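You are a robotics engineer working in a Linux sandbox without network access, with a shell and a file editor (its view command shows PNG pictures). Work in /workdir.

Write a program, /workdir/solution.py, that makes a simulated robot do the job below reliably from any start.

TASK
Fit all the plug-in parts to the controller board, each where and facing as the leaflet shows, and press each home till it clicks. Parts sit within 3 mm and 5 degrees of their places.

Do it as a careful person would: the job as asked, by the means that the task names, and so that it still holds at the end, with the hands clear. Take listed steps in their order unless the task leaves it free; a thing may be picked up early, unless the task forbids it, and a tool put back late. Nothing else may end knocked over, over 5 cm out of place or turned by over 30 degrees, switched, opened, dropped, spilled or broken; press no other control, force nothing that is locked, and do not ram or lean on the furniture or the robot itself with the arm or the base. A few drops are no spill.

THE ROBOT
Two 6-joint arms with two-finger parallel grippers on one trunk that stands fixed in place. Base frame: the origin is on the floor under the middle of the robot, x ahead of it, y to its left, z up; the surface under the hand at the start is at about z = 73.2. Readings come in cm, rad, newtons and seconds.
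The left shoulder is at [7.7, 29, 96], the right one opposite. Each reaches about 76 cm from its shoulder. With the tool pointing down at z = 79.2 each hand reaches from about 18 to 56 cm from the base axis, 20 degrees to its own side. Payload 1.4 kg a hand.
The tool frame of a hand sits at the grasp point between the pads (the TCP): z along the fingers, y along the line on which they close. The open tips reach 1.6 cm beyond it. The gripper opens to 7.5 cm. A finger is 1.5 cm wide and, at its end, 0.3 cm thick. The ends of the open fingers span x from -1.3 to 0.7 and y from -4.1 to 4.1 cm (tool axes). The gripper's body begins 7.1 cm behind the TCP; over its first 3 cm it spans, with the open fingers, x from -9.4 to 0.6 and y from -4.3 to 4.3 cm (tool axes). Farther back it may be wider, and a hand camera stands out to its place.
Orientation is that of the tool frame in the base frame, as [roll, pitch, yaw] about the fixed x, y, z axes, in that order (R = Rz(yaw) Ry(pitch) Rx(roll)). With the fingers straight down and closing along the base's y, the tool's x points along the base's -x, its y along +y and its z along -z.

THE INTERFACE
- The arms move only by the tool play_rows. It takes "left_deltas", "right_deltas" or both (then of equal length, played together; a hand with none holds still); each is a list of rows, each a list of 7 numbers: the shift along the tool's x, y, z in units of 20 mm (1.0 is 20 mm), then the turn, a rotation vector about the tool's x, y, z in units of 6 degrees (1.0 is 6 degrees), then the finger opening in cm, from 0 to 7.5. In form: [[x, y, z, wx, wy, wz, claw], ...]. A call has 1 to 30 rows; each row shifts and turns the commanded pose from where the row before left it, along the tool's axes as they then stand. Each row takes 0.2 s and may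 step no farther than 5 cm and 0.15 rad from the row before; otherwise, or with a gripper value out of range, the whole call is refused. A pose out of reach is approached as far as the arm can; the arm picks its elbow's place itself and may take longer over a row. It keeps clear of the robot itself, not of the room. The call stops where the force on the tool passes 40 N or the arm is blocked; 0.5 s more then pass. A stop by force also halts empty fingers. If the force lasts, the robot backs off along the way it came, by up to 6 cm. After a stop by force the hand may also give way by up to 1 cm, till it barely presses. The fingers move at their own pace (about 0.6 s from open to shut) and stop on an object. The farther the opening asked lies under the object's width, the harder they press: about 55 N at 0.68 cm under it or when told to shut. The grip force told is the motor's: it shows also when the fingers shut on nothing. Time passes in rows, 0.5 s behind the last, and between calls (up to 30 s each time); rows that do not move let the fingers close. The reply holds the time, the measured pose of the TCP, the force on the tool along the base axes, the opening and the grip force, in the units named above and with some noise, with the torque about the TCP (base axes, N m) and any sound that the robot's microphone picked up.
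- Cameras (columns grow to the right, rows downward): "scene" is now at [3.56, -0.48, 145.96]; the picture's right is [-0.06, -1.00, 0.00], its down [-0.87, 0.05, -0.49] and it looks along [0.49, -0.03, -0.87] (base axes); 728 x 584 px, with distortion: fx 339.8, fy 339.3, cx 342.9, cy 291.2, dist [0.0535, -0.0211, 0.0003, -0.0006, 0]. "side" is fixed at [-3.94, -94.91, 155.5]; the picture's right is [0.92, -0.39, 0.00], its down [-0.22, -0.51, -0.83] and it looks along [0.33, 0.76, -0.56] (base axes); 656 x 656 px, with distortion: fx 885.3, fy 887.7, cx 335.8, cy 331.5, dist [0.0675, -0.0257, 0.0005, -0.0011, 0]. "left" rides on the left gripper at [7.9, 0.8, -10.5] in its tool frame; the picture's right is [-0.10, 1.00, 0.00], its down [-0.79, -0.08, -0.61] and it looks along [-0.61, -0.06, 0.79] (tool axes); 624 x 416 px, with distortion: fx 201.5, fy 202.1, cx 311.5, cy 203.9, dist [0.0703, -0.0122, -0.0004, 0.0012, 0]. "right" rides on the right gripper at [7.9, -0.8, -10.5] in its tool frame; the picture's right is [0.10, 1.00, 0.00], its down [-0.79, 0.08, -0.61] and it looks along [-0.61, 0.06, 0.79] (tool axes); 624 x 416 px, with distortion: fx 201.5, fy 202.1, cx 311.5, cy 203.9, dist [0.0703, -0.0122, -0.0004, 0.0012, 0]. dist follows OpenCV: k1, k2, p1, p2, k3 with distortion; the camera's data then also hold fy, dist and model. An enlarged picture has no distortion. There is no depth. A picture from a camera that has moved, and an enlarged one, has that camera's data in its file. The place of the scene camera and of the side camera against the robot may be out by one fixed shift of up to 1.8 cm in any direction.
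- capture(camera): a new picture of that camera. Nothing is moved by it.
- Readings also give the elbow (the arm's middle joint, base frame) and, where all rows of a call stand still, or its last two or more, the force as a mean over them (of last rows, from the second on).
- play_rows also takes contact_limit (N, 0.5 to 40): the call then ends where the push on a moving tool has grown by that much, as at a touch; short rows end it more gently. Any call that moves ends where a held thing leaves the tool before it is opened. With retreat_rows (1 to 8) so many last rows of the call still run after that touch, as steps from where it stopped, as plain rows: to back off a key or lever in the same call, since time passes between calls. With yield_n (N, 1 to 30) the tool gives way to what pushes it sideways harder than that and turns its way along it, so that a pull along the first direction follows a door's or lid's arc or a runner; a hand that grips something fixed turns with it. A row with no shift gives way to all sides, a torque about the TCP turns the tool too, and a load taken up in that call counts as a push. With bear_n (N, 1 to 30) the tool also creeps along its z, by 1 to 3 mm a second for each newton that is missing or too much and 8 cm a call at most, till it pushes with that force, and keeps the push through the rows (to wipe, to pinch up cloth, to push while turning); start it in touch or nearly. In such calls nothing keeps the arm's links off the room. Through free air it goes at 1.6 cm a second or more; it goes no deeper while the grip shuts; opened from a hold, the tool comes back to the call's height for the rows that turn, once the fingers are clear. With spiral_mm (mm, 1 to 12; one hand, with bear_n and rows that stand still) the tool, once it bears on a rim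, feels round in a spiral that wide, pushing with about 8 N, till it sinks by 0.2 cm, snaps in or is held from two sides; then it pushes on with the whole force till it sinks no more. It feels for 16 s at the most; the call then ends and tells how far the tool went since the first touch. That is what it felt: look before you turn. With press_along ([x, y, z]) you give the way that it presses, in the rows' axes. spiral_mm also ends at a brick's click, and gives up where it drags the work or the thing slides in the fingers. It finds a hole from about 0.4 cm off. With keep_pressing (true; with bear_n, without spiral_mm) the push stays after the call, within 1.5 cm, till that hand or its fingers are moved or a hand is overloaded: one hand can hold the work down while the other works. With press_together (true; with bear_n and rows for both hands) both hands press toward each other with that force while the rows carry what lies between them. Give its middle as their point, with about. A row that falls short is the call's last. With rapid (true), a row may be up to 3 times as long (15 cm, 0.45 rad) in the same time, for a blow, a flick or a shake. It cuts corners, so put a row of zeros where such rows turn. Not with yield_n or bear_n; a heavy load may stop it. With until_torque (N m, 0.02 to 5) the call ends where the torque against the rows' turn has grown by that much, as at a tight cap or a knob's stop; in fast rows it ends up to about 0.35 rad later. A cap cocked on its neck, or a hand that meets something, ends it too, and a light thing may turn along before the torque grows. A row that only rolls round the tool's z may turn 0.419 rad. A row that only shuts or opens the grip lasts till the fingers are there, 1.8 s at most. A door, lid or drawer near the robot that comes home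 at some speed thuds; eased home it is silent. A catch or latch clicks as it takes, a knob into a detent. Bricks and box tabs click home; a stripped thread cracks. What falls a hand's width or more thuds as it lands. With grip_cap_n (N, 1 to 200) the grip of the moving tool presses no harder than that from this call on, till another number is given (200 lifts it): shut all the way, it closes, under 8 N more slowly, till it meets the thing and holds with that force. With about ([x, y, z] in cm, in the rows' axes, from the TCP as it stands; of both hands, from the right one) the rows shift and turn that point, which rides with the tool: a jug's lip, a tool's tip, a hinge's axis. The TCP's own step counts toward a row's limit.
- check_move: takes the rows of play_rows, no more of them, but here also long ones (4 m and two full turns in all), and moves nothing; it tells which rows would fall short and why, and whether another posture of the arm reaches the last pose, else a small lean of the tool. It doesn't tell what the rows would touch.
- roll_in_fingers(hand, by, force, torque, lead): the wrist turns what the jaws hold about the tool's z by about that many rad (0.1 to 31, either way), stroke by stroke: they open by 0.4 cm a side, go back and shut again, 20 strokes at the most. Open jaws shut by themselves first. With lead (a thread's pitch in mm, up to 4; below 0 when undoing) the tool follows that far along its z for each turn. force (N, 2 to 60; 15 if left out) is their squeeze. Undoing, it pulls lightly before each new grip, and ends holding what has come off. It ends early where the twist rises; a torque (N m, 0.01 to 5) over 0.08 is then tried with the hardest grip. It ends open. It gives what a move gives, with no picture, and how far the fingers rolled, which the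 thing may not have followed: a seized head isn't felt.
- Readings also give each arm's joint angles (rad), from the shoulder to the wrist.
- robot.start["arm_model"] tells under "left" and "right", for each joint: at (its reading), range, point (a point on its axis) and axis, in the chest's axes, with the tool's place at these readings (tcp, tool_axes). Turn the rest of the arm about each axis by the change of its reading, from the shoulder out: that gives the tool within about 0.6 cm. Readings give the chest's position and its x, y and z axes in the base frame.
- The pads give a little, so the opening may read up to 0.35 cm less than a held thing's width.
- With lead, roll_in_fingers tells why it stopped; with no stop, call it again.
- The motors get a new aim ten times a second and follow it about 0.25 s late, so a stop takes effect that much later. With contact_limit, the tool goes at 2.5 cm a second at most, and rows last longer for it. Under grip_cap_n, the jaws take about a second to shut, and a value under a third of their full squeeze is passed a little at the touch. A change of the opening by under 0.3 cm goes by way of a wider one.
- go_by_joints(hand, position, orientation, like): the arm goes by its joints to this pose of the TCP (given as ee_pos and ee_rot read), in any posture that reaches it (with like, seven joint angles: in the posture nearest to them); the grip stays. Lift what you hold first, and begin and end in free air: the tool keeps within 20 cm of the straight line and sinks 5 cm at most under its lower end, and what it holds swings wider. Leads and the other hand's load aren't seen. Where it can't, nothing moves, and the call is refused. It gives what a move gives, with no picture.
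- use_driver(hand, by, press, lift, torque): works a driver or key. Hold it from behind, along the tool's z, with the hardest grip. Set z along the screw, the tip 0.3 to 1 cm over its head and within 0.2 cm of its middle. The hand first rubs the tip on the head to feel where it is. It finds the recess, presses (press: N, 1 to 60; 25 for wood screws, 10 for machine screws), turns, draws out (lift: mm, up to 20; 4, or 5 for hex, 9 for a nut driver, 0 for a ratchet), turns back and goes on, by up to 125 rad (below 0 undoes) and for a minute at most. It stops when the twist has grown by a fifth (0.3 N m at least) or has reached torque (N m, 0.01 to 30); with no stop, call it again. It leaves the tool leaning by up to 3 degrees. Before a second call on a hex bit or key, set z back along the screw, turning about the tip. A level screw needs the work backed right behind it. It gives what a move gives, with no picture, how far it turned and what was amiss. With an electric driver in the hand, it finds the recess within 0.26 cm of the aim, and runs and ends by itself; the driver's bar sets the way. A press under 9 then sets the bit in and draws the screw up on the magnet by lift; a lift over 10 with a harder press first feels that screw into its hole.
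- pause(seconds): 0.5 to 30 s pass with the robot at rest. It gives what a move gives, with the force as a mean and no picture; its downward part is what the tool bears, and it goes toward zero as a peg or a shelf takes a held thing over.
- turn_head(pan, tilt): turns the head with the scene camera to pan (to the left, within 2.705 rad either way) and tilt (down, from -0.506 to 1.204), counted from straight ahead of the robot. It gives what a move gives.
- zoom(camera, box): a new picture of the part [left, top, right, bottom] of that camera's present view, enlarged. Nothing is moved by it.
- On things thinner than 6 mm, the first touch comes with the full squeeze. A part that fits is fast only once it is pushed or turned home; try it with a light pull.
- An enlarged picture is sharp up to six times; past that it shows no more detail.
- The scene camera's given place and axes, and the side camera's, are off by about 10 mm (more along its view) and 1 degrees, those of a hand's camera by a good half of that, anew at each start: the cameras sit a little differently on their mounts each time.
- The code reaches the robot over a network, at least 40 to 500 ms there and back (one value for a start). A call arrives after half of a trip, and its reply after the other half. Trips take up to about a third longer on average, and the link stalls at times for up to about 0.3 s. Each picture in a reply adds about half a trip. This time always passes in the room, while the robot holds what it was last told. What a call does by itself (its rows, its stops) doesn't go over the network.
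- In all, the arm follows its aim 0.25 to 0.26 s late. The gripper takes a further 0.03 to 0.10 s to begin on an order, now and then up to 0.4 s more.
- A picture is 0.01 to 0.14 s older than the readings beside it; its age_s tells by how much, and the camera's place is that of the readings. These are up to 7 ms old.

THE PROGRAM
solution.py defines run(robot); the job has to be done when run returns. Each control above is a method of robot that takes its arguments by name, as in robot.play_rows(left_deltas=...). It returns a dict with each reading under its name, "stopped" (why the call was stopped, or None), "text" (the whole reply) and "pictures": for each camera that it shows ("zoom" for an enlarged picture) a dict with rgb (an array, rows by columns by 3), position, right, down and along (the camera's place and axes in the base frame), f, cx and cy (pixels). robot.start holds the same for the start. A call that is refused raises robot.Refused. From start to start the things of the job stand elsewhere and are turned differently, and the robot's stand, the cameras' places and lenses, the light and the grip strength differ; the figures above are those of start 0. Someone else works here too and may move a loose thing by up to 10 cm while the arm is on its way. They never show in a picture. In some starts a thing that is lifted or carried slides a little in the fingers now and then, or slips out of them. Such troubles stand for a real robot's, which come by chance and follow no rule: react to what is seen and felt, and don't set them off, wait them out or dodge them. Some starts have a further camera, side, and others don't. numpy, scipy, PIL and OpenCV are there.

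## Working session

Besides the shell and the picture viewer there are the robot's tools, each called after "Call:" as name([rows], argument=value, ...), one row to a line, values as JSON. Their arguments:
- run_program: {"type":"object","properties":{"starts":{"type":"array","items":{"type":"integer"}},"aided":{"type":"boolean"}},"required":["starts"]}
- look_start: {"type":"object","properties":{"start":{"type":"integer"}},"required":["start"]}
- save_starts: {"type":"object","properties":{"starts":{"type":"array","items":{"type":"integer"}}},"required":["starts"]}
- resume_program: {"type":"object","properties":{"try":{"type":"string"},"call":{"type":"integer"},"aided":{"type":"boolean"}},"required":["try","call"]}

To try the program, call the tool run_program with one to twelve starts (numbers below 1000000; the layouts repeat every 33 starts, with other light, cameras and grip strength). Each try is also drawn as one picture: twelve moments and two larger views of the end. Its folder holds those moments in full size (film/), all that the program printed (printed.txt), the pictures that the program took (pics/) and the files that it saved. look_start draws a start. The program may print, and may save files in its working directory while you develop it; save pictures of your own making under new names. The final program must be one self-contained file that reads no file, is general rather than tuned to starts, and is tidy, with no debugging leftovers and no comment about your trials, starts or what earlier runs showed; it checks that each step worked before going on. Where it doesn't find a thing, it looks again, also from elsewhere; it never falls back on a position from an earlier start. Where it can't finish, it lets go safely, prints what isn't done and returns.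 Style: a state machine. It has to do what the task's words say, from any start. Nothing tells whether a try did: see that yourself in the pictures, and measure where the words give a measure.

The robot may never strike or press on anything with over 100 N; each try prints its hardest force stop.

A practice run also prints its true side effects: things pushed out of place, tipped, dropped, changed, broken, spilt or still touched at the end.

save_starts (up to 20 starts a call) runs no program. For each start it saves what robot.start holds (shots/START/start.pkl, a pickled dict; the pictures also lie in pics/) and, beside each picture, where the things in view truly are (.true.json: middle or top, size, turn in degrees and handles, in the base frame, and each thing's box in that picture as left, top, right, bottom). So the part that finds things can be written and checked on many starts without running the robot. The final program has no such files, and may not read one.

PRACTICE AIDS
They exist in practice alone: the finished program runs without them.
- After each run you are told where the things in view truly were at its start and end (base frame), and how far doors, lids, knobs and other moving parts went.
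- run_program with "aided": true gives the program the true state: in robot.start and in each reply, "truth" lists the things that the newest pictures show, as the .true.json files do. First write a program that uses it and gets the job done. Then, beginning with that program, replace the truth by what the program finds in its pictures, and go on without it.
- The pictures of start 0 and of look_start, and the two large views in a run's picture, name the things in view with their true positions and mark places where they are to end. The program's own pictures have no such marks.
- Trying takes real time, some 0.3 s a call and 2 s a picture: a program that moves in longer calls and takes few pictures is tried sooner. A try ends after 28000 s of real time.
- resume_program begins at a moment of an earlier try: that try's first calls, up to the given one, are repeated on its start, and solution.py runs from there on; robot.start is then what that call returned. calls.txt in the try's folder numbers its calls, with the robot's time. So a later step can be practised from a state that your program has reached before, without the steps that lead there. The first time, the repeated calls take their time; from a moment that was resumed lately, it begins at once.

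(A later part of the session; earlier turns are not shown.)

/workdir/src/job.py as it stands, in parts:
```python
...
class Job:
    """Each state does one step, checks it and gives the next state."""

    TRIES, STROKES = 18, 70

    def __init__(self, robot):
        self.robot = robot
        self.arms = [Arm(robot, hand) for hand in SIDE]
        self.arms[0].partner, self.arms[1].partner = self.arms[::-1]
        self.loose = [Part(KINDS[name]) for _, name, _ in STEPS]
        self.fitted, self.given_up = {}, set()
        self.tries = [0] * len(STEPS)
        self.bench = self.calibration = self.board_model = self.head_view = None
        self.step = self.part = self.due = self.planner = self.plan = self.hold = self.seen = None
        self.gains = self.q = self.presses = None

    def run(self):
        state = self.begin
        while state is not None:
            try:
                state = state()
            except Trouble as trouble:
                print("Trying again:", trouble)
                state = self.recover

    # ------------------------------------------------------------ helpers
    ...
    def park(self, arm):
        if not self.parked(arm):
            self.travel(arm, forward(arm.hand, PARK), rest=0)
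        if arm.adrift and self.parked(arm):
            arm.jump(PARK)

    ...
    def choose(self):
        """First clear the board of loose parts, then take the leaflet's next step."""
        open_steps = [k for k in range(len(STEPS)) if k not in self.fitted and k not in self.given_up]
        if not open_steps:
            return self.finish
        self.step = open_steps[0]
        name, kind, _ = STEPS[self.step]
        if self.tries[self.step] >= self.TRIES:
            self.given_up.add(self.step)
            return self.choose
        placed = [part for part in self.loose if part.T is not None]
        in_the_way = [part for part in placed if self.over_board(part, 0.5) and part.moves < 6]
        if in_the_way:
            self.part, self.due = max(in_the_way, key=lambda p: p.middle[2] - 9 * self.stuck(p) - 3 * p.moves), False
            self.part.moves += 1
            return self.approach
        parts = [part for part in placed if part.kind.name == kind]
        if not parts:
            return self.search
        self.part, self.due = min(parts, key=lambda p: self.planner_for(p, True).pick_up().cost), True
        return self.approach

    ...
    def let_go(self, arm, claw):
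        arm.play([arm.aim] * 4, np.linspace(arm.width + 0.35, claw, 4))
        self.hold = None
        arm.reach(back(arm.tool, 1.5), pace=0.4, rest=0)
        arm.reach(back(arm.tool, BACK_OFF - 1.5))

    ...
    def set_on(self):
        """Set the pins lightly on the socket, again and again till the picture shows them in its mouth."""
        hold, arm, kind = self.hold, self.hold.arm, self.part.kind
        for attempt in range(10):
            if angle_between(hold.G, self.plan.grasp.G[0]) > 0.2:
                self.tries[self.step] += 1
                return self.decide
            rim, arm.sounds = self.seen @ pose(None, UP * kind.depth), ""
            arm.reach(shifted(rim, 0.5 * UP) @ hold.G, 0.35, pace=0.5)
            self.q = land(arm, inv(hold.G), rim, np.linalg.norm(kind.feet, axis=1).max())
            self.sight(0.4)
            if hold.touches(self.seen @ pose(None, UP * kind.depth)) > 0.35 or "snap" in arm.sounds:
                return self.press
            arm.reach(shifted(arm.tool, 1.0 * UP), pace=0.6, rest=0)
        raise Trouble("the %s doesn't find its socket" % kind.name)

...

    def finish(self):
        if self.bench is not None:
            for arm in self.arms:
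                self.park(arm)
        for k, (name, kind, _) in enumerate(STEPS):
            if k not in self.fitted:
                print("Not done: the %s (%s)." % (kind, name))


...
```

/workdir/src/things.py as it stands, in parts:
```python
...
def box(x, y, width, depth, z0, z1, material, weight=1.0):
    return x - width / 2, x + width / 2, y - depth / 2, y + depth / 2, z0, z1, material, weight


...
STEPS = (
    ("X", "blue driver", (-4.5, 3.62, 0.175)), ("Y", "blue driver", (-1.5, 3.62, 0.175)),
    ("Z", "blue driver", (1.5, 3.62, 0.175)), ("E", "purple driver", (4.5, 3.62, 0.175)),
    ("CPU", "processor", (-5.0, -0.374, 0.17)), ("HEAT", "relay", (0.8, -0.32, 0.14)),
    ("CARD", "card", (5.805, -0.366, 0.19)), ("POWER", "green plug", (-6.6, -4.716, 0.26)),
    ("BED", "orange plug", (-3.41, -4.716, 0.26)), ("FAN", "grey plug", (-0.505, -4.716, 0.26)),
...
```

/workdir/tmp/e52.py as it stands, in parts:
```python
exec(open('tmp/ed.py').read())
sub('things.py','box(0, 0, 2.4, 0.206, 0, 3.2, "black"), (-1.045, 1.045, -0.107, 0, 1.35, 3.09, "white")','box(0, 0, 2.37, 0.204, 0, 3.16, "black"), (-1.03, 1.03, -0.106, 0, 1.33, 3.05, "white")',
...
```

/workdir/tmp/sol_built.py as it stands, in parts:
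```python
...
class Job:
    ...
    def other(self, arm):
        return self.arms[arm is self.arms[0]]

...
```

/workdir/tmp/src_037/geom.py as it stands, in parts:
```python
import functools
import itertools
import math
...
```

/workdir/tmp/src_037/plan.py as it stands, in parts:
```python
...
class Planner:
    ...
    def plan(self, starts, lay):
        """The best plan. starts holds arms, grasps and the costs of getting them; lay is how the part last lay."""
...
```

```bash
cd /workdir; cat src/moves.py; grep -n "areas\|\.faces\|\.place\b" src/{geom,vision,things,arms,scene,finder,plan,moves,job}.py; sed -n 1460,1468p solution.py
```

```text
from plan import *

# ---------------------------------------------------------------- moves and looks that the job's states share

PARK = np.array([-0.8, -0.1, 1.75, 1.25, 0.0, 0.0])
TRAVEL_HEIGHT = 9.0
UP = np.array([0.0, 0.0, 1.0])
ALL_POINTS = np.vstack([TIP_POINTS[::4], BODY_POINTS])


class Trouble(Exception):
    """A step has not worked; the job lets go and looks afresh."""


def back(T, distance):
    return T @ pose(None, (0, 0, -distance))


def alike(tools, tool):
    """Which of some tool poses a hand reaches from another one by a small move."""
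    return ((tools[:, :3, :3] * tool[:3, :3]).sum((1, 2)) > 2.6) & (np.linalg.norm(tools[:, :3, 3] - tool[:3, 3], axis=1) < 4.5)


def within_limits(arm, q):
    return np.clip(q, JOINT_LOW + arm.errors[OFFSET] + 0.03, JOINT_HIGH + arm.errors[OFFSET] - 0.03)


def room_along(arm, relief, path, load):
    """The least room that a gripper and its load (points in tool axes) have along a way through joint angles."""
    angles = np.vstack([np.linspace(a, b, int(np.abs(b - a).max() / 0.05) + 2) for a, b in zip(path, path[1:])])
    tools, points = forward(arm.hand, angles), np.vstack([ALL_POINTS, np.pad(load, ((0, 0), (0, 1)))]).astype(np.float32)
    x, y, z = placed_points(inv(arm.partner.tool) @ tools, arm.claw, points)
    beside = np.abs(y) - arm.partner.width / 2
    gaps = [hull.gap(x, y, z) for hull in BODY_HULLS] + [hull.gap(x, beside, z) for hull in FINGER_HULLS[1]]
    return min(clearance(relief, tools, arm.claw, points, 1.0).min(), np.min(gaps), arm.body_room(angles).min())


def way_to(arm, relief, table, goal, load):
    """Joint angles on a way to a tool pose, over the things on the table and round the other gripper."""
    def above(T, height):
        rise = max(table + height - T[2, 3], 0)
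        return within_limits(arm, arm.solve(shifted(T, UP * rise), 0.45 if rise else LEAST_BEND))

    start, end, ways = arm.joints, within_limits(arm, arm.solve(goal)), []
    for cost, height in enumerate((0, TRAVEL_HEIGHT, TRAVEL_HEIGHT + 4, TRAVEL_HEIGHT + 9)):
        a, b = above(arm.tool, height), above(goal, height)
        ways.append((cost, [a, b]))
        for extra, detour in enumerate(((0, -0.25, 0.1), (-0.25, -0.25, 0.2), (-0.5, -0.5, 0.3))):
            ways.append((cost + extra + 1.5, [a, (a + b) / 2 + (*detour, 0, 0, 0), b]))
    enough = min(2.5, *(room_along(arm, relief, [q, q], load) - 0.2 for q in (start, end)))
    best = -np.inf, None
    for _, way in sorted(ways, key=lambda w: w[0]):
        path = [start] + [q for q in way if min(np.abs(q - start).max(), np.abs(q - end).max()) > 0.02] + [end]
        room = room_along(arm, relief, path, load) - enough
        if np.abs(end - start).max() > 0.3:
            first, last = (a + (b - a) * min(1, 0.12 / np.abs(b - a).max()) for a, b in ((start, path[1]), (end, path[-2])))
            room = min(room, room_along(arm, relief, [first, *path[1:-1], last], load) - min(enough + 1.0, 2.5))
        best = max(best, (room, path), key=lambda found: found[0])
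        if room >= 0:
            break
    return best[1][1:]


def travel(arm, relief, table, goal, load=np.zeros((0, 3)), **options):
    """Go to a tool pose in free air; go on if the robot ends the move early for want of reach."""
    for _ in range(3):
        path = way_to(arm, relief, table, goal, load)
        arm.move(path, **options)
        if arm.reply["stopped"]:
            return
        if arm.strained and options.get("rest", 1):
            arm.jump(arm.stance.read + arm.lag.mean(0))
        elif np.abs(arm.joints - path[-1]).max() < 0.12:
            return


def views_of(arm, relief, point, distance):
    """Tool poses from which a hand's camera has a point before it: the easiest one, then with joints as unlike as may be."""
    views = []
    for yaw, lean, side in itertools.product(np.radians(np.arange(-150, 151, 30)), (-0.35, 0, 0.35), (-0.35, 0, 0.35)):
        R = rz(yaw) @ ry(math.pi - lean) @ rx(side)
        T = pose(R, point - R @ apply(arm.mount, (0, 0, distance)) + R[:, 0] * 4)
        q = arm.solve(T)
        room = min(clearance(relief, T[None], 7.5, ALL_POINTS, 4.0)[0], arm.body_room(q))
        if joint_margin(q) > 0.15 and room > 0.18 * distance:
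            views.append((T, q))
    chosen = []
    while views and len(chosen) < 7:
        merits = [min((np.linalg.norm((q - p) * (1, 1, 1, 1, 1, 0.5)) for _, p in chosen), default=joint_margin(q) - 0.2 * abs(q[5]))
                  for _, q in views]
        chosen.append(views.pop(int(np.argmax(merits))))
    return [T for T, _ in chosen]


def at_height(camera, T, point, height, share=1.0):
    """The pose T moved along the camera's line of sight so that its point comes (a share of the way) to a height."""
    place = apply(T, point)
    sight = unit(place - camera[:3, 3])
    return shifted(T, share * sight * (place[2] - height) / max(-sight[2], 0.5))


def zoom_for(model, distance):
    return float(np.clip(0.8 * distance / (model.radius + 2.0), 2.0, 4.5))


def levelled(kind, T):
    """The pose T turned about the part's middle toward the nearest way of resting."""
    up = max((rest[2] for rest in kind.rests), key=lambda up: up @ T[2, :3])
    return turned(T, np.cross(T[:3, :3] @ up, UP), apply(T, kind.model.centre))


def locate(arm, part, bench, others):
    """A part's pose as a hand's camera sees it near its expected place; None if it isn't there."""
    def rating(sighting):
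        return sighting.score + 0.08 * (angle_between(sighting.T, levelled(part.kind, sighting.T)) < 0.06)

    distance = np.linalg.norm(part.middle - arm.camera()[:3, 3])
    picture = arm.look(part.middle, zoom_for(part.model, distance))
    camera, model, known = arm.camera(), part.model, bench.things + others
    V = inv(camera)
    starts = [camera @ best_shift(model, picture, V @ T, 1.2 * picture.f / distance) for T in (part.T, levelled(part.kind, part.T))]
    search = Search(part.kind, picture, camera, picture.project(apply(V @ starts[0], model.centre)), bench, known)
    kept = max(search.polish(starts[0], False), search.polish(starts[1], True), key=rating)
    found = [kept, search.polish(turned(kept.T, math.pi * kept.T[:3, 2], apply(kept.T, model.centre)), False)]
    kept.score += 0.04
    if max(s.score for s in found) < 1.25 - 0.3 * part.kind.drab or max(s.edges for s in found) < 0.72:
        sweep = Sweep(picture, camera, bench, others, distance)
        for pixel in [picture.project(apply(V, part.middle))] + list(sweep.pixels(part.kind, False))[:2]:
            search = Search(part.kind, picture, camera, pixel, bench, known)
            found.append(search.polish(search.best()[0].T, False))
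            found[-1].score -= 0.06 + 0.03 * np.linalg.norm(apply(found[-1].T, model.centre) - part.middle)
    best = max(found, key=rating)
    part.score = rating(best)
    return best.T if part.score > 0.78 else None


def colour_lead(picture, model, C, other):
    """By how much area (cm2) a picture's colours agree better with a model at the pose C than at another one."""
    corners = picture.project(np.vstack([apply(C, model.outline), apply(other, model.outline)]))
    uv = grid(corners.min(0), corners.max(0), 0.05 * picture.f / C[2, 3])
    rays, rgb = picture.rays(uv).reshape(-1, 3), picture.sample(uv).reshape(-1, 3)
    depths, boxes, _ = np.stack([model.cast(C, rays), model.cast(other, rays)], 1)
    materials = model.material[boxes.astype(int)]
    k = np.flatnonzero((boxes >= 0).all(0) & (materials[0] != materials[1]) & picture.inside(uv).ravel())
    k = k[~picture.hidden(rays[k] * depths.max(0)[k, None])]
    return 0.05 ** 2 * (likeness(colour_misfit(rgb[k], materials[:, k])).sum(1) @ (1, -1))


def turned_round(kind, picture, C):
    """A part's fit when turned half round its upright, if the picture speaks for that rather than for the pose C."""
    def fitted(T):
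        return fit(kind.model, [(picture, np.eye(4))], T, (5, 3, 2, 2), (T, information(0.03, 0.2)))

    if kind.reversible:
        return None
    kept = fitted(C)
    pivots = {spans[0] + spans[1] for spans, _ in kind.grips}
    other = max((fitted(kept.T @ pose(rz(math.pi), (x, 0, 0))) for x in pivots), key=lambda got: got.support)
    lead = ((kept.support - 0.35) * kept.count - (other.support - 0.35) * other.count) / max(kept.count, other.count, 1)
    if not kind.drab:
        lead += 0.25 * np.clip(colour_lead(picture, kind.model, kept.T, other.T), -1, 1)
    return other if lead < -0.08 and other.support > 0.4 else None


class Hold:
    """A part in an arm's fingers, with its pose C as fitted in that hand's camera.

    A picture tells the part's distance poorly. belief weighs the errors that it may have, by how the part touched down."""

    ERRORS = np.linspace(-0.8, 0.8, 81)
    UNTOUCHED = 1 / (1 + ((ERRORS + 0.05) / 0.2) ** 2) ** 1.5
    # Turns (tool axes) and shifts along the line of sight: between pads that stay as they are, and in a new grip.
    SLIPS = [((0, angle, 0), 0) for angle in (0, -0.1, 0.1, -0.22, 0.22, -0.4, 0.4, -0.6, 0.6)]
    NEW_GRIPS = (SLIPS[:1] + [((0, 0, 0), farther) for farther in (0.4, -0.4, 0.8)] + SLIPS[1:] +
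                 [(angle * np.eye(3)[k], 0) for angle in (-0.08, 0.08, -0.18, 0.18) for k in (2, 0)])

    def __init__(self, arm, part, grasp, T):
        """T is where the part was as the fingers closed; they square it up and bring it to their middle."""
        self.arm, self.part, self.grasp, self.lay = arm, part, grasp, part.T
        P = inv(arm.tool) @ T
        contact = apply(P, grasp.contact[0])
        across = P[:3, :3] @ grasp.G[0, :3, 1]
        P = shifted(turned(P, np.cross(across, (0, 1, 0)), contact), (0, -contact[1], 0))
        self.C = self.anchor = inv(arm.camera_on_tool()) @ P
        self.width, self.support, self.belief, self.centred, self.strokes = arm.width, None, self.UNTOUCHED, None, 0

    @property
    def sight_line(self):
        return unit(apply(self.C, self.part.model.centre))

    @property
    def error(self):
        return self.ERRORS[self.belief.argmax()]

    @property
    def in_camera(self):
        return shifted(self.C, self.sight_line * self.error)

    @property
    def T(self):
        return self.arm.camera() @ self.in_camera

    @property
    def G(self):
        """The tool's pose in the part's frame."""
        return inv(self.arm.camera_on_tool() @ self.in_camera)

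    @property
    def present_grasp(self):
        """The grasp as it has turned out; it counts as poorer if the part has turned in the fingers."""
        G, meant, known = self.G, self.grasp, grasps_of(self.part.kind)
        nearest = np.argmax((known.G[:, :3, :3] * G[:3, :3]).sum((1, 2)))
        cost = meant.cost + 2 * max(angle_between(G, meant.G[0]) - 0.2, 0)
        return Grasps(G[None], meant.contact, meant.width, cost, known.family[[nearest]])

    @property
    def load(self):
        return apply(inv(self.G), self.part.model.outline)

    def touches(self, rim):
        """Take in that the pins stand on a socket's rim, in its mouth or beside it. Gives the chance of the mouth."""
        kind, V = self.part.kind, inv(rim) @ self.arm.camera()
        misses = apply(V @ self.C, kind.feet) - kind.feet + self.ERRORS[:, None, None] * (V[:3, :3] @ self.sight_line)
        sunk, aside = -misses[..., 2].min(1), np.abs(misses[..., :2]).max((1, 2))
        self.centred = 1 / (1 + (aside / 0.115) ** 6)
        on_rim = 1 / (1 + (sunk / 0.07) ** 2) ** 1.5
        entered = np.maximum(1 / (1 + ((sunk - kind.give) / 0.12) ** 4), 0.5 * (sunk > -0.04) * (sunk < kind.give))
        self.weigh(self.centred * entered + (1 - self.centred) * (on_rim + 0.1 * (sunk > 0) * (aside > 0.25)))
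        return self.centred @ self.belief / self.belief.sum()

    def weigh(self, likelihood):
        belief = self.belief * (likelihood + 0.02)
        self.belief = 0.97 * belief / belief.max() + 0.03 * self.UNTOUCHED

    def firmness(self, turn, shift):
        """The information that the pads give: they let the part turn and slide only in their own plane."""
        R, wobble = np.kron(np.eye(2), self.arm.camera_on_tool()[:3, :3]), 0.015 + 0.004 * self.part.model.radius
        return R.T @ information((wobble, turn, wobble), (shift, 0.08, shift)) @ R

    def see(self, picture):
        """Follow the part in a picture of its hand's camera. False if it isn't in the fingers."""
        def lead(got):
            gain = (got.support * got.count - stay.support * stay.count) / max(got.count, stay.count, 1)
            angle = angle_between(got.T, stay.T)
            return min(gain, got.support - stay.support) - (0.04 + 0.25 * angle if new_grip else 0.12 + 0.15 * angle)

        model, new_grip = self.part.model, self.support is None or abs(self.arm.width - self.width) > 0.04
        best = stay = fit(model, [(picture, np.eye(4))], self.C, (7, 4, 3, 2, 2), (self.anchor, self.firmness(0.03, 0.15)))
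        if self.support is None or stay.support < 0.85 * self.support:
            for got in self.slipped(picture, self.NEW_GRIPS if new_grip else self.SLIPS):
                if lead(got) > max(lead(best), 0):
                    best, self.anchor, self.belief = got, got.T, self.UNTOUCHED
                if best.support > 0.8:
                    break
            if self.support is None:
                self.anchor = best.T
            other = turned_round(self.part.kind, picture, best.T)
            if other is not None:
                F, grasp = inv(other.T) @ best.T, self.grasp
                self.grasp = Grasps(F @ grasp.G, apply(F, grasp.contact), grasp.width, grasp.cost, grasp.family)
                best, self.anchor, self.belief, self.lay = other, other.T, self.UNTOUCHED, self.lay @ inv(F)
            self.support = best.support
        self.C = best.T
        picture.blockers.append((model, self.C))
        held, self.width = self.arm.holds(self.width), self.arm.width
        return held and best.support > 0.33

    def slipped(self, picture, slips):
        """The part's fits to a picture from some ways in which it may have slipped."""
        model, views, tool = self.part.model, [(picture, np.eye(4))], inv(self.arm.camera_on_tool())[:3, :3]
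        contact, wide = apply(self.C, self.grasp.contact[0]), np.clip(0.008 * model.radius * picture.f, 7, 22)
        for turn, farther in slips:
            start = shifted(turned(self.C, tool @ turn, contact), farther * self.sight_line)
            if model.radius < 4:
                start = best_shift(model, picture, start, 0.05 * picture.f)
                start = shifted(start, -tool[:, 1] * (tool[:, 1] @ (apply(start, self.grasp.contact[0]) - contact)) * 0.5)
            yield fit(model, views, start, (wide, 0.6 * wide, 0.4 * wide, 3, 2, 2), (start, self.firmness(0.08, 0.25)))


def passed_in(picture, C, hold, reach):
    """The fitted pose of a part that the other hand holds, within reach of the pose C in this picture."""
    model, fingers = hold.part.model, picture.blockers
    picture.blockers = fingers + gripper_hulls(C @ hold.G, hold.arm.width)
    C = best_shift(model, picture, C, reach * picture.f / 17)
    picture.blockers = fingers + gripper_hulls(C @ hold.G, hold.arm.width)
    return fit(model, [(picture, np.eye(4))], C, (7, 4, 3, 2, 2), (C, information(0.02, 0.25)))


def board_in(model, picture, C, place, reach):
    """The board's fitted pose in a hand's picture. It is turned as in C, with its point place likely within reach of there."""
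    fits = []
    for radius in np.array([reach, 1.5]) * picture.f / apply(C, place)[2]:
        start = shifted(C, apply(best_shift(model, picture, C, radius), place) - apply(C, place))
        fits.append(fit(model, [(picture, np.eye(4))], start, (6, 4, 2.5, 2), (start, information(0.005, 0.25))))
        if fits[-1].support > 0.5:
            break
    return max(fits, key=lambda got: got.support)


def land(arm, carried, rim, span):
    """Bring a pose that rides on the tool over the pose rim with the wrist, then lower it with the shoulder alone
    and press lightly. A turn about the upright counts by span. Gives the joint angles at the touch."""
    def outlook():
        T = arm.tool @ carried
        J, axes = point_jacobian(arm.hand, arm.joints, T[:3, 3]), arm_chain(arm.hand, arm.joints)[2]
        J = np.vstack([J, span * axes[:, 2]])
        off = np.append(T[:3, 3] - rim[:3, 3], span * rotvec(T @ inv(rim))[2])
        fall = J[:, 1] / J[2, 1]
        return (off - fall * off[2])[[0, 1, 3]], (J - np.outer(fall, J[2]))[[0, 1, 3]], off[2] / J[2, 1], J[2, 1]

    def wanted():
        miss, slide = outlook()[:2]
        change = np.zeros(6)
        change[3:] = np.linalg.solve(slide[:, 3:], -miss)
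        return np.where(np.abs(change) * np.linalg.norm(slide, axis=0) > 0.045, change, 0)

    arm.creep(wanted, 6)
    height, rate = outlook()[2:]
    q = arm.joints - height * np.eye(6)[1]
    aims = np.tile(arm.stance.read + np.clip(arm.aim - arm.stance.read, *(0.6 * arm.lag)), (4, 1))
    aims[:, 1] = arm.motor_angles(q)[1] + arm.lead(q, np.ones(6))[1] + np.linspace(height, -0.5 / rate, 5)[1:]
    arm.play(aims)
    arm.push(q, (arm.tool @ carried)[:3, 3], -7 * UP)
    return q
src/vision.py:161:        self.box, self.place, self.axis, self.P = box[seen], place[seen], axis[seen], P[seen]
src/vision.py:163:        self.faces = np.column_stack([fa, fb])[seen]
src/things.py:112:        areas = np.sort(model.hi - model.lo, axis=1)[:, 1:].prod(1)
src/things.py:113:        shares = np.bincount(model.material, areas) / areas.sum()
src/finder.py:106:    """A part's pose in the base frame, with how well its areas and its edges agree with the picture."""
src/finder.py:108:    def __init__(self, T, areas, edges):
src/finder.py:109:        self.T, self.areas, self.edges, self.score = T, areas, edges, areas + edges
src/finder.py:154:        """How well the areas agree at the best small shift of the pose T, and the pose so shifted."""
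                for yaw in np.arange(0, math.pi * (1 if self.kind.reversible and abs(rest[2, 2]) > 0.9 else 2), math.pi / 9):
                    tries.append((*self.rate(self.lying(rz(yaw) @ rest, floor), self.play), floor))
        tries.sort(key=lambda t: -t[0])
        chosen = []
        for score, T, floor in tries:
            if len(chosen) < keep and all(angle_between(T, c[1]) > 0.6 or abs(floor - c[2]) > 0.5 for c in chosen):
                chosen.append((*self.rate(T, 2), floor))
        found = [self.polish(T, True) for _, T, _ in chosen]
        if max(s.edges for s in found) < 0.7:
```

```bash
cd /workdir; sed -n 135,185p src/vision.py; sed -n 104,110p src/finder.py; sed -n 158,170p src/finder.py; grep -n "\.areas\|\.faces\|\.place\b" src/dev*.py view.py loc.py tr.py | head
```

```text
    def points(self, box, place):
        return self.lo[box] + place * (self.hi[box] - self.lo[box])


class Edges:
    """The points of a model's edges that a picture should show, with the materials on their two sides."""

    def __init__(self, model, picture, C, pixels=5.0):
        distance = max(apply(C, model.centre)[2], 5.0)
        box, place, axis = model.edge_points(pixels * distance / picture.f)
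        P = model.points(box, place)
        eye = inv(C)[:3, 3]
        facing = np.where(place == 0, eye < P, np.where(place == 1, eye > P, False)).any(1)
        Q = apply(C, P)
        keep = facing & (Q[:, 2] > 3) & picture.inside(picture.project(Q), 4)
        keep[keep] = ~picture.hidden(Q[keep])
        box, place, axis, P, Q = box[keep], place[keep], axis[keep], P[keep], Q[keep]
        uv = picture.project(Q)
        normal = edge_normals(picture, C, Q, axis)
        (da, ba, fa), (db, bb, fb) = (model.cast(C, picture.rays(uv + s * normal * 0.0015 * picture.f / distance))
                                      for s in (-1, 1))
        ma, mb = np.where(ba >= 0, model.material[ba], -1), np.where(bb >= 0, model.material[bb], -1)
        seen = np.abs(np.minimum(da, db) - Q[:, 2]) < 0.025
        seen &= (ma != mb) | (fa != fb)
        seen &= np.abs((C[:3, :3].T[axis] * Q).sum(1)) < 0.97 * np.linalg.norm(Q, axis=1)
        self.box, self.place, self.axis, self.P = box[seen], place[seen], axis[seen], P[seen]
        self.sides = np.column_stack([ma, mb])[seen]
        self.faces = np.column_stack([fa, fb])[seen]
        self.weight = model.weight[self.box] * np.where(ma == mb, 0.5, 1.0)[seen]

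    def search(self, picture, C, reach):
        """Where each point's edge lies in the picture: pixels, normals and how clear the find is (0..1)."""
        Q = apply(C, self.P)
        uv, normal = picture.project(Q), edge_normals(picture, C, Q, self.axis)
        n = int(math.ceil(reach)) + 1
        steps = np.arange(-n - 2, n + 3, dtype=np.float32)
        line = uv[:, None] + steps[:, None] * normal[:, None]
        along = 1.2 * normal[:, None, ::-1] * (1, -1)
        rgb = (picture.sample(line) + picture.sample(line + along) + picture.sample(line - along)) / 3
        slope = np.linalg.norm(rgb[:, 3:-1] - rgb[:, 1:-3], axis=2)
        score = slope / (slope + 0.1 * rgb[:, 2:-2].mean(2) + 8.0)
        for side, colours in enumerate((rgb[:, :-4], rgb[:, 4:])):
            material = self.sides[:, side, None]
            fits = 1 / (1 + (colour_misfit(colours, np.maximum(material, 0)) / 1.5) ** 2)
            score *= np.where(material >= 0, 0.1 + 0.9 * fits, 0.8)
        expected = COLOURS[self.sides[:, 1]] - COLOURS[self.sides[:, 0]]
        known = (self.sides >= 0).all(1) & (self.sides[:, 0] != self.sides[:, 1])
        against = np.einsum("ksc,kc->ks", rgb[:, 3:-1] - rgb[:, 1:-3], expected) < 0
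        score = np.where(known[:, None] & against, 0.4 * score, score)[:, 1:-1]
        peak = (slope[:, 1:-1] >= slope[:, :-2]) & (slope[:, 1:-1] > slope[:, 2:])

class Sighting:
    """A part's pose in the base frame, with how well its areas and its edges agree with the picture."""

    def __init__(self, T, areas, edges):
        self.T, self.areas, self.edges, self.score = T, areas, edges, areas + edges

        (u0, v0), (u1, v1) = (np.clip(c, play, limits).astype(int) for c in (corners.min(0) - 2, corners.max(0) + 4))
        if min(u1 - u0, v1 - v0) < 3:
            return -1.0, T
        depth, look = (a.reshape(v1 - v0, -1) for a in render(self.model, T, C, seen.rays[v0:v1, u0:u1].reshape(-1, 3)))
        v, u = np.nonzero(cv2.dilate((look >= 0).astype(np.uint8), np.ones((5, 5))))
        look, depth = look[v, u], np.where(look >= 0, depth, 0)[v, u]
        shifts = grid((-play, -play), (play + 1, play + 1), 2 if play > 3 else 1).reshape(-1, 2)
        v, u = v + v0 + shifts[:, 1:], u + u0 + shifts[:, :1]
        scores = (self.gains[look, v, u] * (depth < seen.depth[v, u] + 0.05)).sum(1) * self.cell ** 2 / self.area
        middle = apply(C, self.model.centre)
        ray = self.picture.rays(self.picture.project(middle) + seen.step * shifts[scores.argmax()])
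        middle = apply(T, self.model.centre)
        return scores.max(), shifted(T, self.on_ray(middle[2], self.camera[:3, :3] @ ray) - middle)
src/devlib.py:43:            e=Edges(m,p,C,pixels);data.append((e,e.search(p,C,reach),np.array([(mm.points(e.box,e.place)-e.P)/1e-3 for mm in ms])))
loc.py:30:        if not firm: print('   a %.2f e %.2f s %.2f'%(r.areas,r.edges,r.score),np.degrees(e[:3]).round(),e[3:])
```

```bash
cd /workdir; cat tmp/ed.py; cat > tmp/e50.py <<'EOF'
exec(open('tmp/ed.py').read())
def rep(f,a,b):
    t=open('src/'+f).read();assert t.count(a)==1,(f,a,t.count(a));open('src/'+f,'w').write(t.replace(a,b))
rep('vision.py','self.box, self.place, self.axis, self.P = box[seen], place[seen], axis[seen], P[seen]','self.axis, self.P = axis[seen], P[seen]')
rep('vision.py','        self.faces = np.column_stack([fa, fb])[seen]\n','')
rep('vision.py','self.weight = model.weight[self.box] *','self.weight = model.weight[box[seen]] *')
rep('vision.py','box, place, axis, P, Q = box[keep], place[keep], axis[keep], P[keep], Q[keep]','box, axis, P, Q = box[keep], axis[keep], P[keep], Q[keep]')
rep('finder.py','self.T, self.areas, self.edges, self.score = T, areas, edges, areas + edges','self.T, self.edges, self.score = T, edges, areas + edges')
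rep('finder.py','''        for score, T, floor in tries:
            if len(chosen)''','''        for _, T, floor in tries:
            if len(chosen)''')
rep('job.py','name, kind, _ = STEPS[self.step]\n        if self.tries','kind = STEPS[self.step][1]\n        if self.tries')
rep('job.py','for attempt in range(10):','for _ in range(10):')
rep('geom.py','import functools\n','''"""Fits the plug-in parts to the controller board, in the leaflet's order.

The board and the parts are modelled as boxes and fitted to the cameras' pictures. Each hand first learns its
errors from views of the board. Loose parts are cleared off the board; then each part is picked up, turned
upright if need be by passing it between the hands, set on its socket by sight and pressed till it clicks.
The states are the methods of Job, at the end of this file. Lengths are in cm, angles in rad, forces in N."""

import functools
''')
rep('job.py','''        state = self.begin
        while state is not None:
            try:
                state = state()
            except Trouble as trouble:
                print("Trying again:", trouble)
                state = self.recover
''','''        """Go through the states. A step that is refused, or whose sums don't work out, is a setback like any other."""
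        state = self.begin
        while state is not None:
            try:
                state = state()
            except (Trouble, self.robot.Refused, ValueError, IndexError, cv2.error) as trouble:
                print("Setback:", trouble)
                self.setbacks += 1
                state = self.recover if self.setbacks < self.SETBACKS else self.finish if self.setbacks == self.SETBACKS else None
        for k, (name, kind, _) in enumerate(STEPS):
            if k not in self.fitted:
                print("Not done: the %s (%s)." % (kind, name))
''')
rep('job.py','TRIES, STROKES = 18, 70','# The most tries at one step, twists at a stuck part, and setbacks without a fresh choice between them.\n    TRIES, STROKES, SETBACKS = 24, 70, 4')
rep('job.py','''        self.step = self.part = self.due = self.planner = self.plan = self.hold = self.seen = None
        self.gains = self.q = self.presses = None''','''        self.part = self.due = self.planner = self.plan = self.hold = self.seen = self.gains = self.q = None
        self.step = self.presses = self.setbacks = 0''')
rep('job.py','''        self.step = open_steps[0]
''','''        self.step, self.setbacks = open_steps[0], 0
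''')
rep('job.py','''        self.tries[self.step] += 1
        if self.plan is not None and self.plan.arm''','''        if self.bench is None:
            return self.begin
        self.tries[self.step] += 1
        if self.plan is not None and self.plan.arm''')
rep('job.py','''    def finish(self):
        if self.bench is not None:
            for arm in self.arms:
                self.park(arm)
        for k, (name, kind, _) in enumerate(STEPS):
            if k not in self.fitted:
                print("Not done: the %s (%s)." % (kind, name))
''','''    def finish(self):
        """End with the hands empty and clear."""
        if self.hold is not None:
            self.let_go(self.hold.arm, min(self.hold.width + 1.5, 7.5))
        if self.bench is not None:
            for arm in self.arms:
                self.park(arm)
''')
EOF
python tmp/e50.py; grep -n "\.box\b" src/{geom,vision,things,arms,scene,finder,plan,moves,job}.py; sed -i 's/r.areas,/r.score-r.edges,/' loc.py; python build.py; python tmp/unused.py; python -c "import solution"; cat src/things.py | sed -n 1,250p
```

```text
def sub(fn,*pairs):
    s=open('/workdir/src/'+fn).read()
    for a,b in zip(pairs[::2],pairs[1::2]):
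        assert s.count(a)==1,(fn,s.count(a),a)
        s=s.replace(a,b)
    open('/workdir/src/'+fn,'w').write(s)
def between(fn,a,b,new):
    s=open('/workdir/src/'+fn).read()
    assert s.count(a)==1,(fn,s.count(a),a)
    i=s.index(a);j=s.index(b,i) if b else len(s)
    open('/workdir/src/'+fn,'w').write(s[:i]+new+s[j:])
[]
stored only set()
149
from vision import *

# ---------------------------------------------------------------- the board and its parts
# Axes of the board and of a fitted part: x to the right, y to the back, z up.
# The board's origin is the middle of its top; a part's is the middle of its pins' ends.

BOARD_HEIGHT = 2.06
DRIVER_PLACES = (-4.5, -1.5, 1.5, 4.5)
LIGHT_GRIP, FULL_GRIP = 15, 200


def box(x, y, width, depth, z0, z1, material, weight=1.0):
    return x - width / 2, x + width / 2, y - depth / 2, y + depth / 2, z0, z1, material, weight


def socket(x, y, width, depth, height, slot_width, slot_depth, material):
    wall_x, wall_y = (width - slot_width) / 2, (depth - slot_depth) / 2
    return ([box(x, y + s * (depth - wall_y) / 2, width, wall_y, 0, height, material) for s in (-1, 1)] +
            [box(x + s * (width - wall_x) / 2, y, wall_x, slot_depth, 0, height, material) for s in (-1, 1)])


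def board_model():
    boxes = [box(0, 0, 18.0, 12.28, -0.16, 0, "pcb"), box(0, -0.25, 20.9, 14.8, -BOARD_HEIGHT, -1.26, "steel", 0)]
    for s in (-1, 1):
        boxes += [box(11.6 * s, -0.25, 2.3, 2.4, -BOARD_HEIGHT, -1.7, "steel", 0),
                  box(11.75 * s, -0.25, 0.9, 0.9, -1.7, -1.35, "silver", 0), box(7.0 * s, 3.62, 1.41, 1.41, 0, 1.16, "white")]
        boxes += socket(-5.0, -0.374 + 0.888 * s, 5.07, 0.548, 0.79, 4.77, 0.17, "white")
    for x, colour in zip(DRIVER_PLACES, ("blue", "blue", "blue", "purple")):
        for s, material in ((-1, "red"), (1, colour)):
            boxes += socket(x + 0.638 * s, 3.62, 0.544, 2.256, 0.785, 0.19, 1.89, material)
    boxes.append(box(0.8, -0.27, 1.72, 2.3, 0, 1.06, "white"))
    boxes += socket(5.805, -0.366, 2.8, 0.64, 1.34, 2.53, 0.26, "white")
    for x, width, material in ((-6.6, 2.366, "green"), (-3.41, 1.859, "orange"), (-0.505, 1.343, "grey")):
        boxes += socket(x, -4.576, width, 1.027, 1.064, width - 0.342, 0.685, material)
    for x in (3.0, 6.407):
        boxes += socket(x, -4.566, 1.865, 0.526, 0.86, 1.55, 0.21, "white") + [box(x, -4.566, 0.3, 0.21, 0, 0.86, "white")]
    return Model(boxes)


def driver_model(colour):
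    boxes = [box(0, 0, 1.515, 2.03, 0.86, 1.015, colour), (-0.7575, -0.425, -1.015, 1.015, 1.015, 1.15, "red"),
             box(0.15, 0, 1.1, 1.38, 1.015, 1.34, colour)]
    boxes += [box(0.15 + 0.2465 * i, 0, 0.114, 1.38, 1.34, 2.32, colour) for i in range(-2, 3)]
    for s, material in ((-1, "red"), (1, "black")):
        boxes.append(box(0.635 * s, 0, 0.25, 2.03, 0.61, 0.86, material))
        boxes += [box(0.635 * s, 0.254 * (i - 3.5), 0.064, 0.064, 0, 0.61, "gold", 0.4) for i in range(8)]
    return Model(boxes)


def processor_model():
    boxes = [box(0, 0, 5.1, 2.11, 0.87, 1.03, "blue"), (-2.01, 0.78, -0.83, 0.83, 1.03, 1.79, "silver"),
             (1.12, 2.44, -0.8, 0.8, 1.03, 1.22, "white")]
    for s in (-1, 1):
        boxes.append(box(0, 0.889 * s, 4.85, 0.25, 0.62, 0.87, "black"))
        boxes += [box(0.254 * (i - 9), 0.889 * s, 0.064, 0.064, 0, 0.62, "gold", 0.3) for i in range(19)]
    return Model(boxes)


def relay_model():
    return Model([box(0, 0, 1.53, 2.25, 0.92, 3.4, "yellow"), box(0, 0.735, 1.35, 0.543, 3.3, 3.404, "black"),
                  box(0, -0.63, 0.5, 0.08, 0, 0.92, "gold", 0.5)] +
                 [box(0.407 * s, 0.59, 0.08, 0.467, 0, 0.92, "gold", 0.5) for s in (-1, 1)])


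def card_model():
    return Model([box(0, 0, 2.37, 0.204, 0, 3.16, "black"), (-1.03, 1.03, -0.106, 0, 1.33, 3.05, "white")])


def plug_model(poles, colour):
    boxes = [box(0, 0, 0.5 * poles + 0.09, 1.48, 0.79, 2.05, colour), box(0, 0.14, 0.5 * poles - 0.06, 0.61, 0, 0.79, colour)]
    for x in 0.5 * (np.arange(poles) - (poles - 1) / 2):
        boxes += [box(x, 0.332, 0.345, 0.52, 2.0, 2.054, "black"), box(x, -0.74, 0.3, 0.04, 1.43, 1.72, "silver", 0.1)]
    return Model(boxes)


def fuse_model(colour):
    return Model([box(0, 0, 1.84, 0.385, 0.67, 1.775, colour), box(0, 0, 1.87, 0.475, 1.775, 1.9, colour)] +
                 [box(0.473 * s, 0, 0.5, 0.065, 0, 0.67, "silver") for s in (-1, 1)])


def bridge_model():
    boxes = [box(0, 0, 15.4, 4.35, 2.77, 3.12, "orange")]
    for s in (-1, 1):
        boxes += [box(7.0 * s, 0, 1.3, 2.15, 0.92, 2.77, "orange"), box(7.0 * s, 0, 0.5, 0.5, 0, 0.92, "orange", 0.3),
                  box(2.61 * s, 0, 3.93, 3.93, 3.12, 4.08, "black")]
    return Model(boxes)


def resting_turns(model):
    """The turns that lay a model on each side on which it can lie."""
    volumes = (model.hi - model.lo).prod(1)
    middle = volumes @ (model.lo + model.hi) / 2 / volumes.sum()
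    planes = ConvexHull(model.corners).equations
    gaps = -(planes[:, :3] @ middle + planes[:, 3])
    downs = [np.array([0.0, 0.0, -1.0])]
    for k in np.argsort(gaps):
        down = planes[k, :3]
        if (gaps[k] * planes[:, :3] @ down - gaps).max() < 1e-6 and max(down @ d for d in downs) < 0.98:
            downs.append(down)
    return [tool_frame(-down, np.eye(3)[1 if abs(down[1]) < 0.7 else 2]).T for down in downs]


class Kind:
    """A kind of part: its shape, how deep it goes into its socket and where it may be gripped.

    A grip is a box (x0, x1, y0, y1, z0, z1) and the axes along which the fingers may close on it.
    give is about how far it sinks into its socket under a light push."""

    def __init__(self, name, model, depth, grips, reversible=False, give=0.07):
        self.name, self.model, self.depth, self.grips = name, model, depth, grips
        self.reversible, self.give = reversible, give
        areas = np.sort(model.hi - model.lo, axis=1)[:, 1:].prod(1)
        shares = np.bincount(model.material, areas) / areas.sum()
        self.colour = shares.argmax()
        self.shares = {m: share for m, share in enumerate(shares) if share > 0.07}
        self.drab = np.ptp(COLOURS[self.colour]) < 20
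        self.rests = resting_turns(model)
        self.feet = model.corners[model.corners[:, 2] < 0.01]
        self.stands = np.ptp(self.feet[:, 1]) > 0.55
        self.thin = (model.high - model.low).min() < 0.6

    def squeeze(self, width):
        """The force for a grip of this width: a thin part that is gripped by its edges jumps out of a hard one."""
        return LIGHT_GRIP if self.thin and width > 1 else FULL_GRIP


def driver_kind(colour):
    return Kind(colour + " driver", driver_model(colour), 0.61,
                [((-0.4, 0.7, -0.69, 0.69, 1.15, 2.32), (0, 1)), ((-0.7575, 0.7575, -1.015, 1.015, 0.55, 1.1), (0, 1))])


def plug_kind(poles, colour):
    half = 0.25 * poles + 0.045
    return Kind(colour + " plug", plug_model(poles, colour), 0.8, [((-half, half, -0.74, 0.74, 0.79, 2.05), (0, 1))])


def fuse_kind(colour):
    return Kind(colour + " fuse", fuse_model(colour), 0.68, [((-0.935, 0.935, -0.24, 0.24, 0.67, 1.9), (0, 1))], True)


BOARD = board_model()
STANDOFFS = np.array([(8.5 * s, 5.65 * t) for s in (-1, 1) for t in (-1, 1)])
KINDS = {kind.name: kind for kind in (
    driver_kind("blue"), driver_kind("purple"),
    Kind("processor", processor_model(), 0.62,
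         [((-2.01, 0.78, -0.83, 0.83, 1.03, 1.79), (1,)), ((-2.0, 2.0, -1.055, 1.055, 0.55, 1.03), (1,)),
          ((-2.55, 2.55, -1.055, 1.055, 0.85, 1.05), (0,))]),
    Kind("relay", relay_model(), 0.92, [((-0.765, 0.765, -1.125, 1.125, 0.92, 3.4), (0, 1))]),
    Kind("card", card_model(), 1.15, [((-1.2, 1.2, -0.107, 0.107, 0.0, 3.2), (0, 1))], give=0.35),
    plug_kind(4, "green"), plug_kind(3, "orange"), plug_kind(2, "grey"), fuse_kind("red"), fuse_kind("green"),
    Kind("bridge", bridge_model(), 0.92,
         [((-5.2, 5.2, -2.175, 2.175, 2.77, 3.12), (1,))] +
         [((x - 1.965, x + 1.965, -1.965, 1.965, low, 4.08), axes) for x in (-2.61, 2.61) for low, axes in ((3.12, (0, 1)), (2.77, (2,)))],
         True, give=0.18))}

# The leaflet's steps in their order: the place's name, the part, and where its origin ends on the board.
STEPS = (
    ("X", "blue driver", (-4.5, 3.62, 0.175)), ("Y", "blue driver", (-1.5, 3.62, 0.175)),
    ("Z", "blue driver", (1.5, 3.62, 0.175)), ("E", "purple driver", (4.5, 3.62, 0.175)),
    ("CPU", "processor", (-5.0, -0.374, 0.17)), ("HEAT", "relay", (0.8, -0.32, 0.14)),
    ("CARD", "card", (5.805, -0.366, 0.19)), ("POWER", "green plug", (-6.6, -4.716, 0.26)),
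    ("BED", "orange plug", (-3.41, -4.716, 0.26)), ("FAN", "grey plug", (-0.505, -4.716, 0.26)),
    ("10 A", "red fuse", (3.0, -4.566, 0.18)), ("30 A", "green fuse", (6.407, -4.566, 0.18)),
    ("posts", "bridge", (0.0, 3.62, 0.24)))


def board_with(steps):
    """The board's model with the parts of these steps in their places, less their pins."""
    boxes = list(BOARD.boxes)
    for _, name, place in steps:
        boxes += [(*(np.array(b[:6]) + np.repeat(place, 2)), *b[6:]) for b in KINDS[name].model.boxes if b[5] > KINDS[name].depth]
    return Model(boxes)


# ---------------------------------------------------------------- the gripper (tool axes)

TIP = 1.6
# Sections through a finger: z, the least and the greatest x, and its thickness behind the pad.
FINGER = ((1.6, -0.63, 0.45, 0.3), (0.0, -1.94, 0.5, 0.51), (-1.4, -3.2, 0.54, 0.74), (-3.5, -5.5, 0.6, 1.6),
          (-4.6, -9.4, 0.65, 2.4), (-5.7, -9.4, 0.7, 2.6))
# The outline of a finger as the hand's own camera sees it.
FINGER_OUTLINE = np.array([(-2.41, 0, -0.7), (-1.94, 0, 0), (-1.43, 0, 0.6), (-0.61, 0, 1.58), (0.32, 0, 1.6),
                           (0.4, 0.13, 1.6), (0.4, 0.24, 1.6), (0.45, 0.3, 1.39), (0.5, 0.51, 0),
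                           (0.54, 0.74, -1.38), (0.6, 1.59, -3.5)])


class Hull:
    """The convex hull of some points, grown by a margin."""

    def __init__(self, points, margin=0.0):
        planes = np.unique(ConvexHull(points).equations.round(4), axis=0)
        self.normals, self.levels = planes[:, :3], margin - planes[:, 3]

    def depths(self, C, rays):
        room = self.levels - self.normals @ inv(C)[:3, 3]
        rate = rays @ C[:3, :3] @ self.normals.T
        reach = room / np.where(np.abs(rate) < 1e-9, 1e-9, rate)
        near, far = np.where(rate < 0, reach, 0).max(1), np.where(rate >= 0, reach, np.inf).min(1)
        return np.where(near < far, near, np.inf)

    def gap(self, x, y, z):
        """About how far points lie outside."""
        gap = -np.inf
        for (a, b, c), level in zip(self.normals.tolist(), self.levels.tolist()):
            gap = np.maximum(gap, a * x + b * y + c * z - level)
        return gap


def finger_hulls(side):
    corners = [[(x, side * y, z) for x in (x0, x1) for y in (0, thick)] for z, x0, x1, thick in FINGER]
    return [Hull(sum(corners[:3], []), 0.04), Hull(sum(corners[2:4], []), 0.1), Hull(sum(corners[3:], []), 0.1)]


def finger_section(z):
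    """A finger's least and greatest x and its thickness at z."""
    table = np.array(FINGER)[::-1]
    return [np.interp(z, table[:, 0], table[:, k]) for k in (1, 2, 3)]


def finger_points(levels, spacing):
    """Points on both fingers, as x, y, z and the side (-1 or 1) to which they move with the opening."""
    points = []
    for z in levels:
        x0, x1, thick = finger_section(z)
        points += [(x, side * y, z, side) for x in np.linspace(x0, x1, int((x1 - x0) / spacing) + 2)
                   for y in (0, thick) for side in (-1, 1)]
    return np.array(points, np.float32)


def ring(x, z, radius):
    return np.array([(x + radius * math.cos(a), radius * math.sin(a), z) for a in np.arange(8) * math.pi / 4])


FINGER_HULLS = {side: finger_hulls(side) for side in (-1, 1)}
PALM = np.array([(x, y, z) for x in np.linspace(-9.4, 0.7, 7) for y in np.linspace(-4.5, 4.5, 6) for z in (-5.7, -8.5)])
WRIST = np.vstack([ring(-4.4, -12, 2.9), ring(-4.4, -16.5, 4.5), ring(-4.4, -21, 4.5)])
CAMERA_BLOCK = np.vstack([(6.7, -2.2, -13.2) + CORNERS * (3.0, 4.4, 3.2), [(3.5, -1.5, -9.5), (3.5, 1.5, -9.5)]])
BODY_HULLS = [Hull(points, 0.1) for points in (PALM, WRIST, CAMERA_BLOCK)]
TIP_POINTS = finger_points((1.6, 1.25, 0.8, 0.3, -0.4, -1.4), 0.42)
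BODY_POINTS = np.vstack([finger_points((-2.4, -3.5, -4.6), 1.6),
                         np.pad(np.vstack([PALM, WRIST, CAMERA_BLOCK]), ((0, 0), (0, 1)))]).astype(np.float32)
CAMERA_PLACE = np.array([7.9, 0.0, -10.5])


def gripper_hulls(T, width):
    """The hulls of a gripper at a pose, each with its own pose."""
    return [(hull, T) for hull in BODY_HULLS] + [(hull, T @ pose(None, (0, side * width / 2, 0)))
                                                 for side in (-1, 1) for hull in FINGER_HULLS[side]]
```

```bash
cd /workdir; cp -r src tmp/src_038; cp solution.py tmp/solution_038.py; (setsid nohup sh -c 'while true; do echo $(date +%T) $(free -m | awk "/Mem/{print \$3}") $(ps -eo rss --sort=-rss | sed -n 2,4p | tr "\n" " "); sleep 60; done' > tmp/mem.log 2>&1 &)
```

```text
(no output)
```

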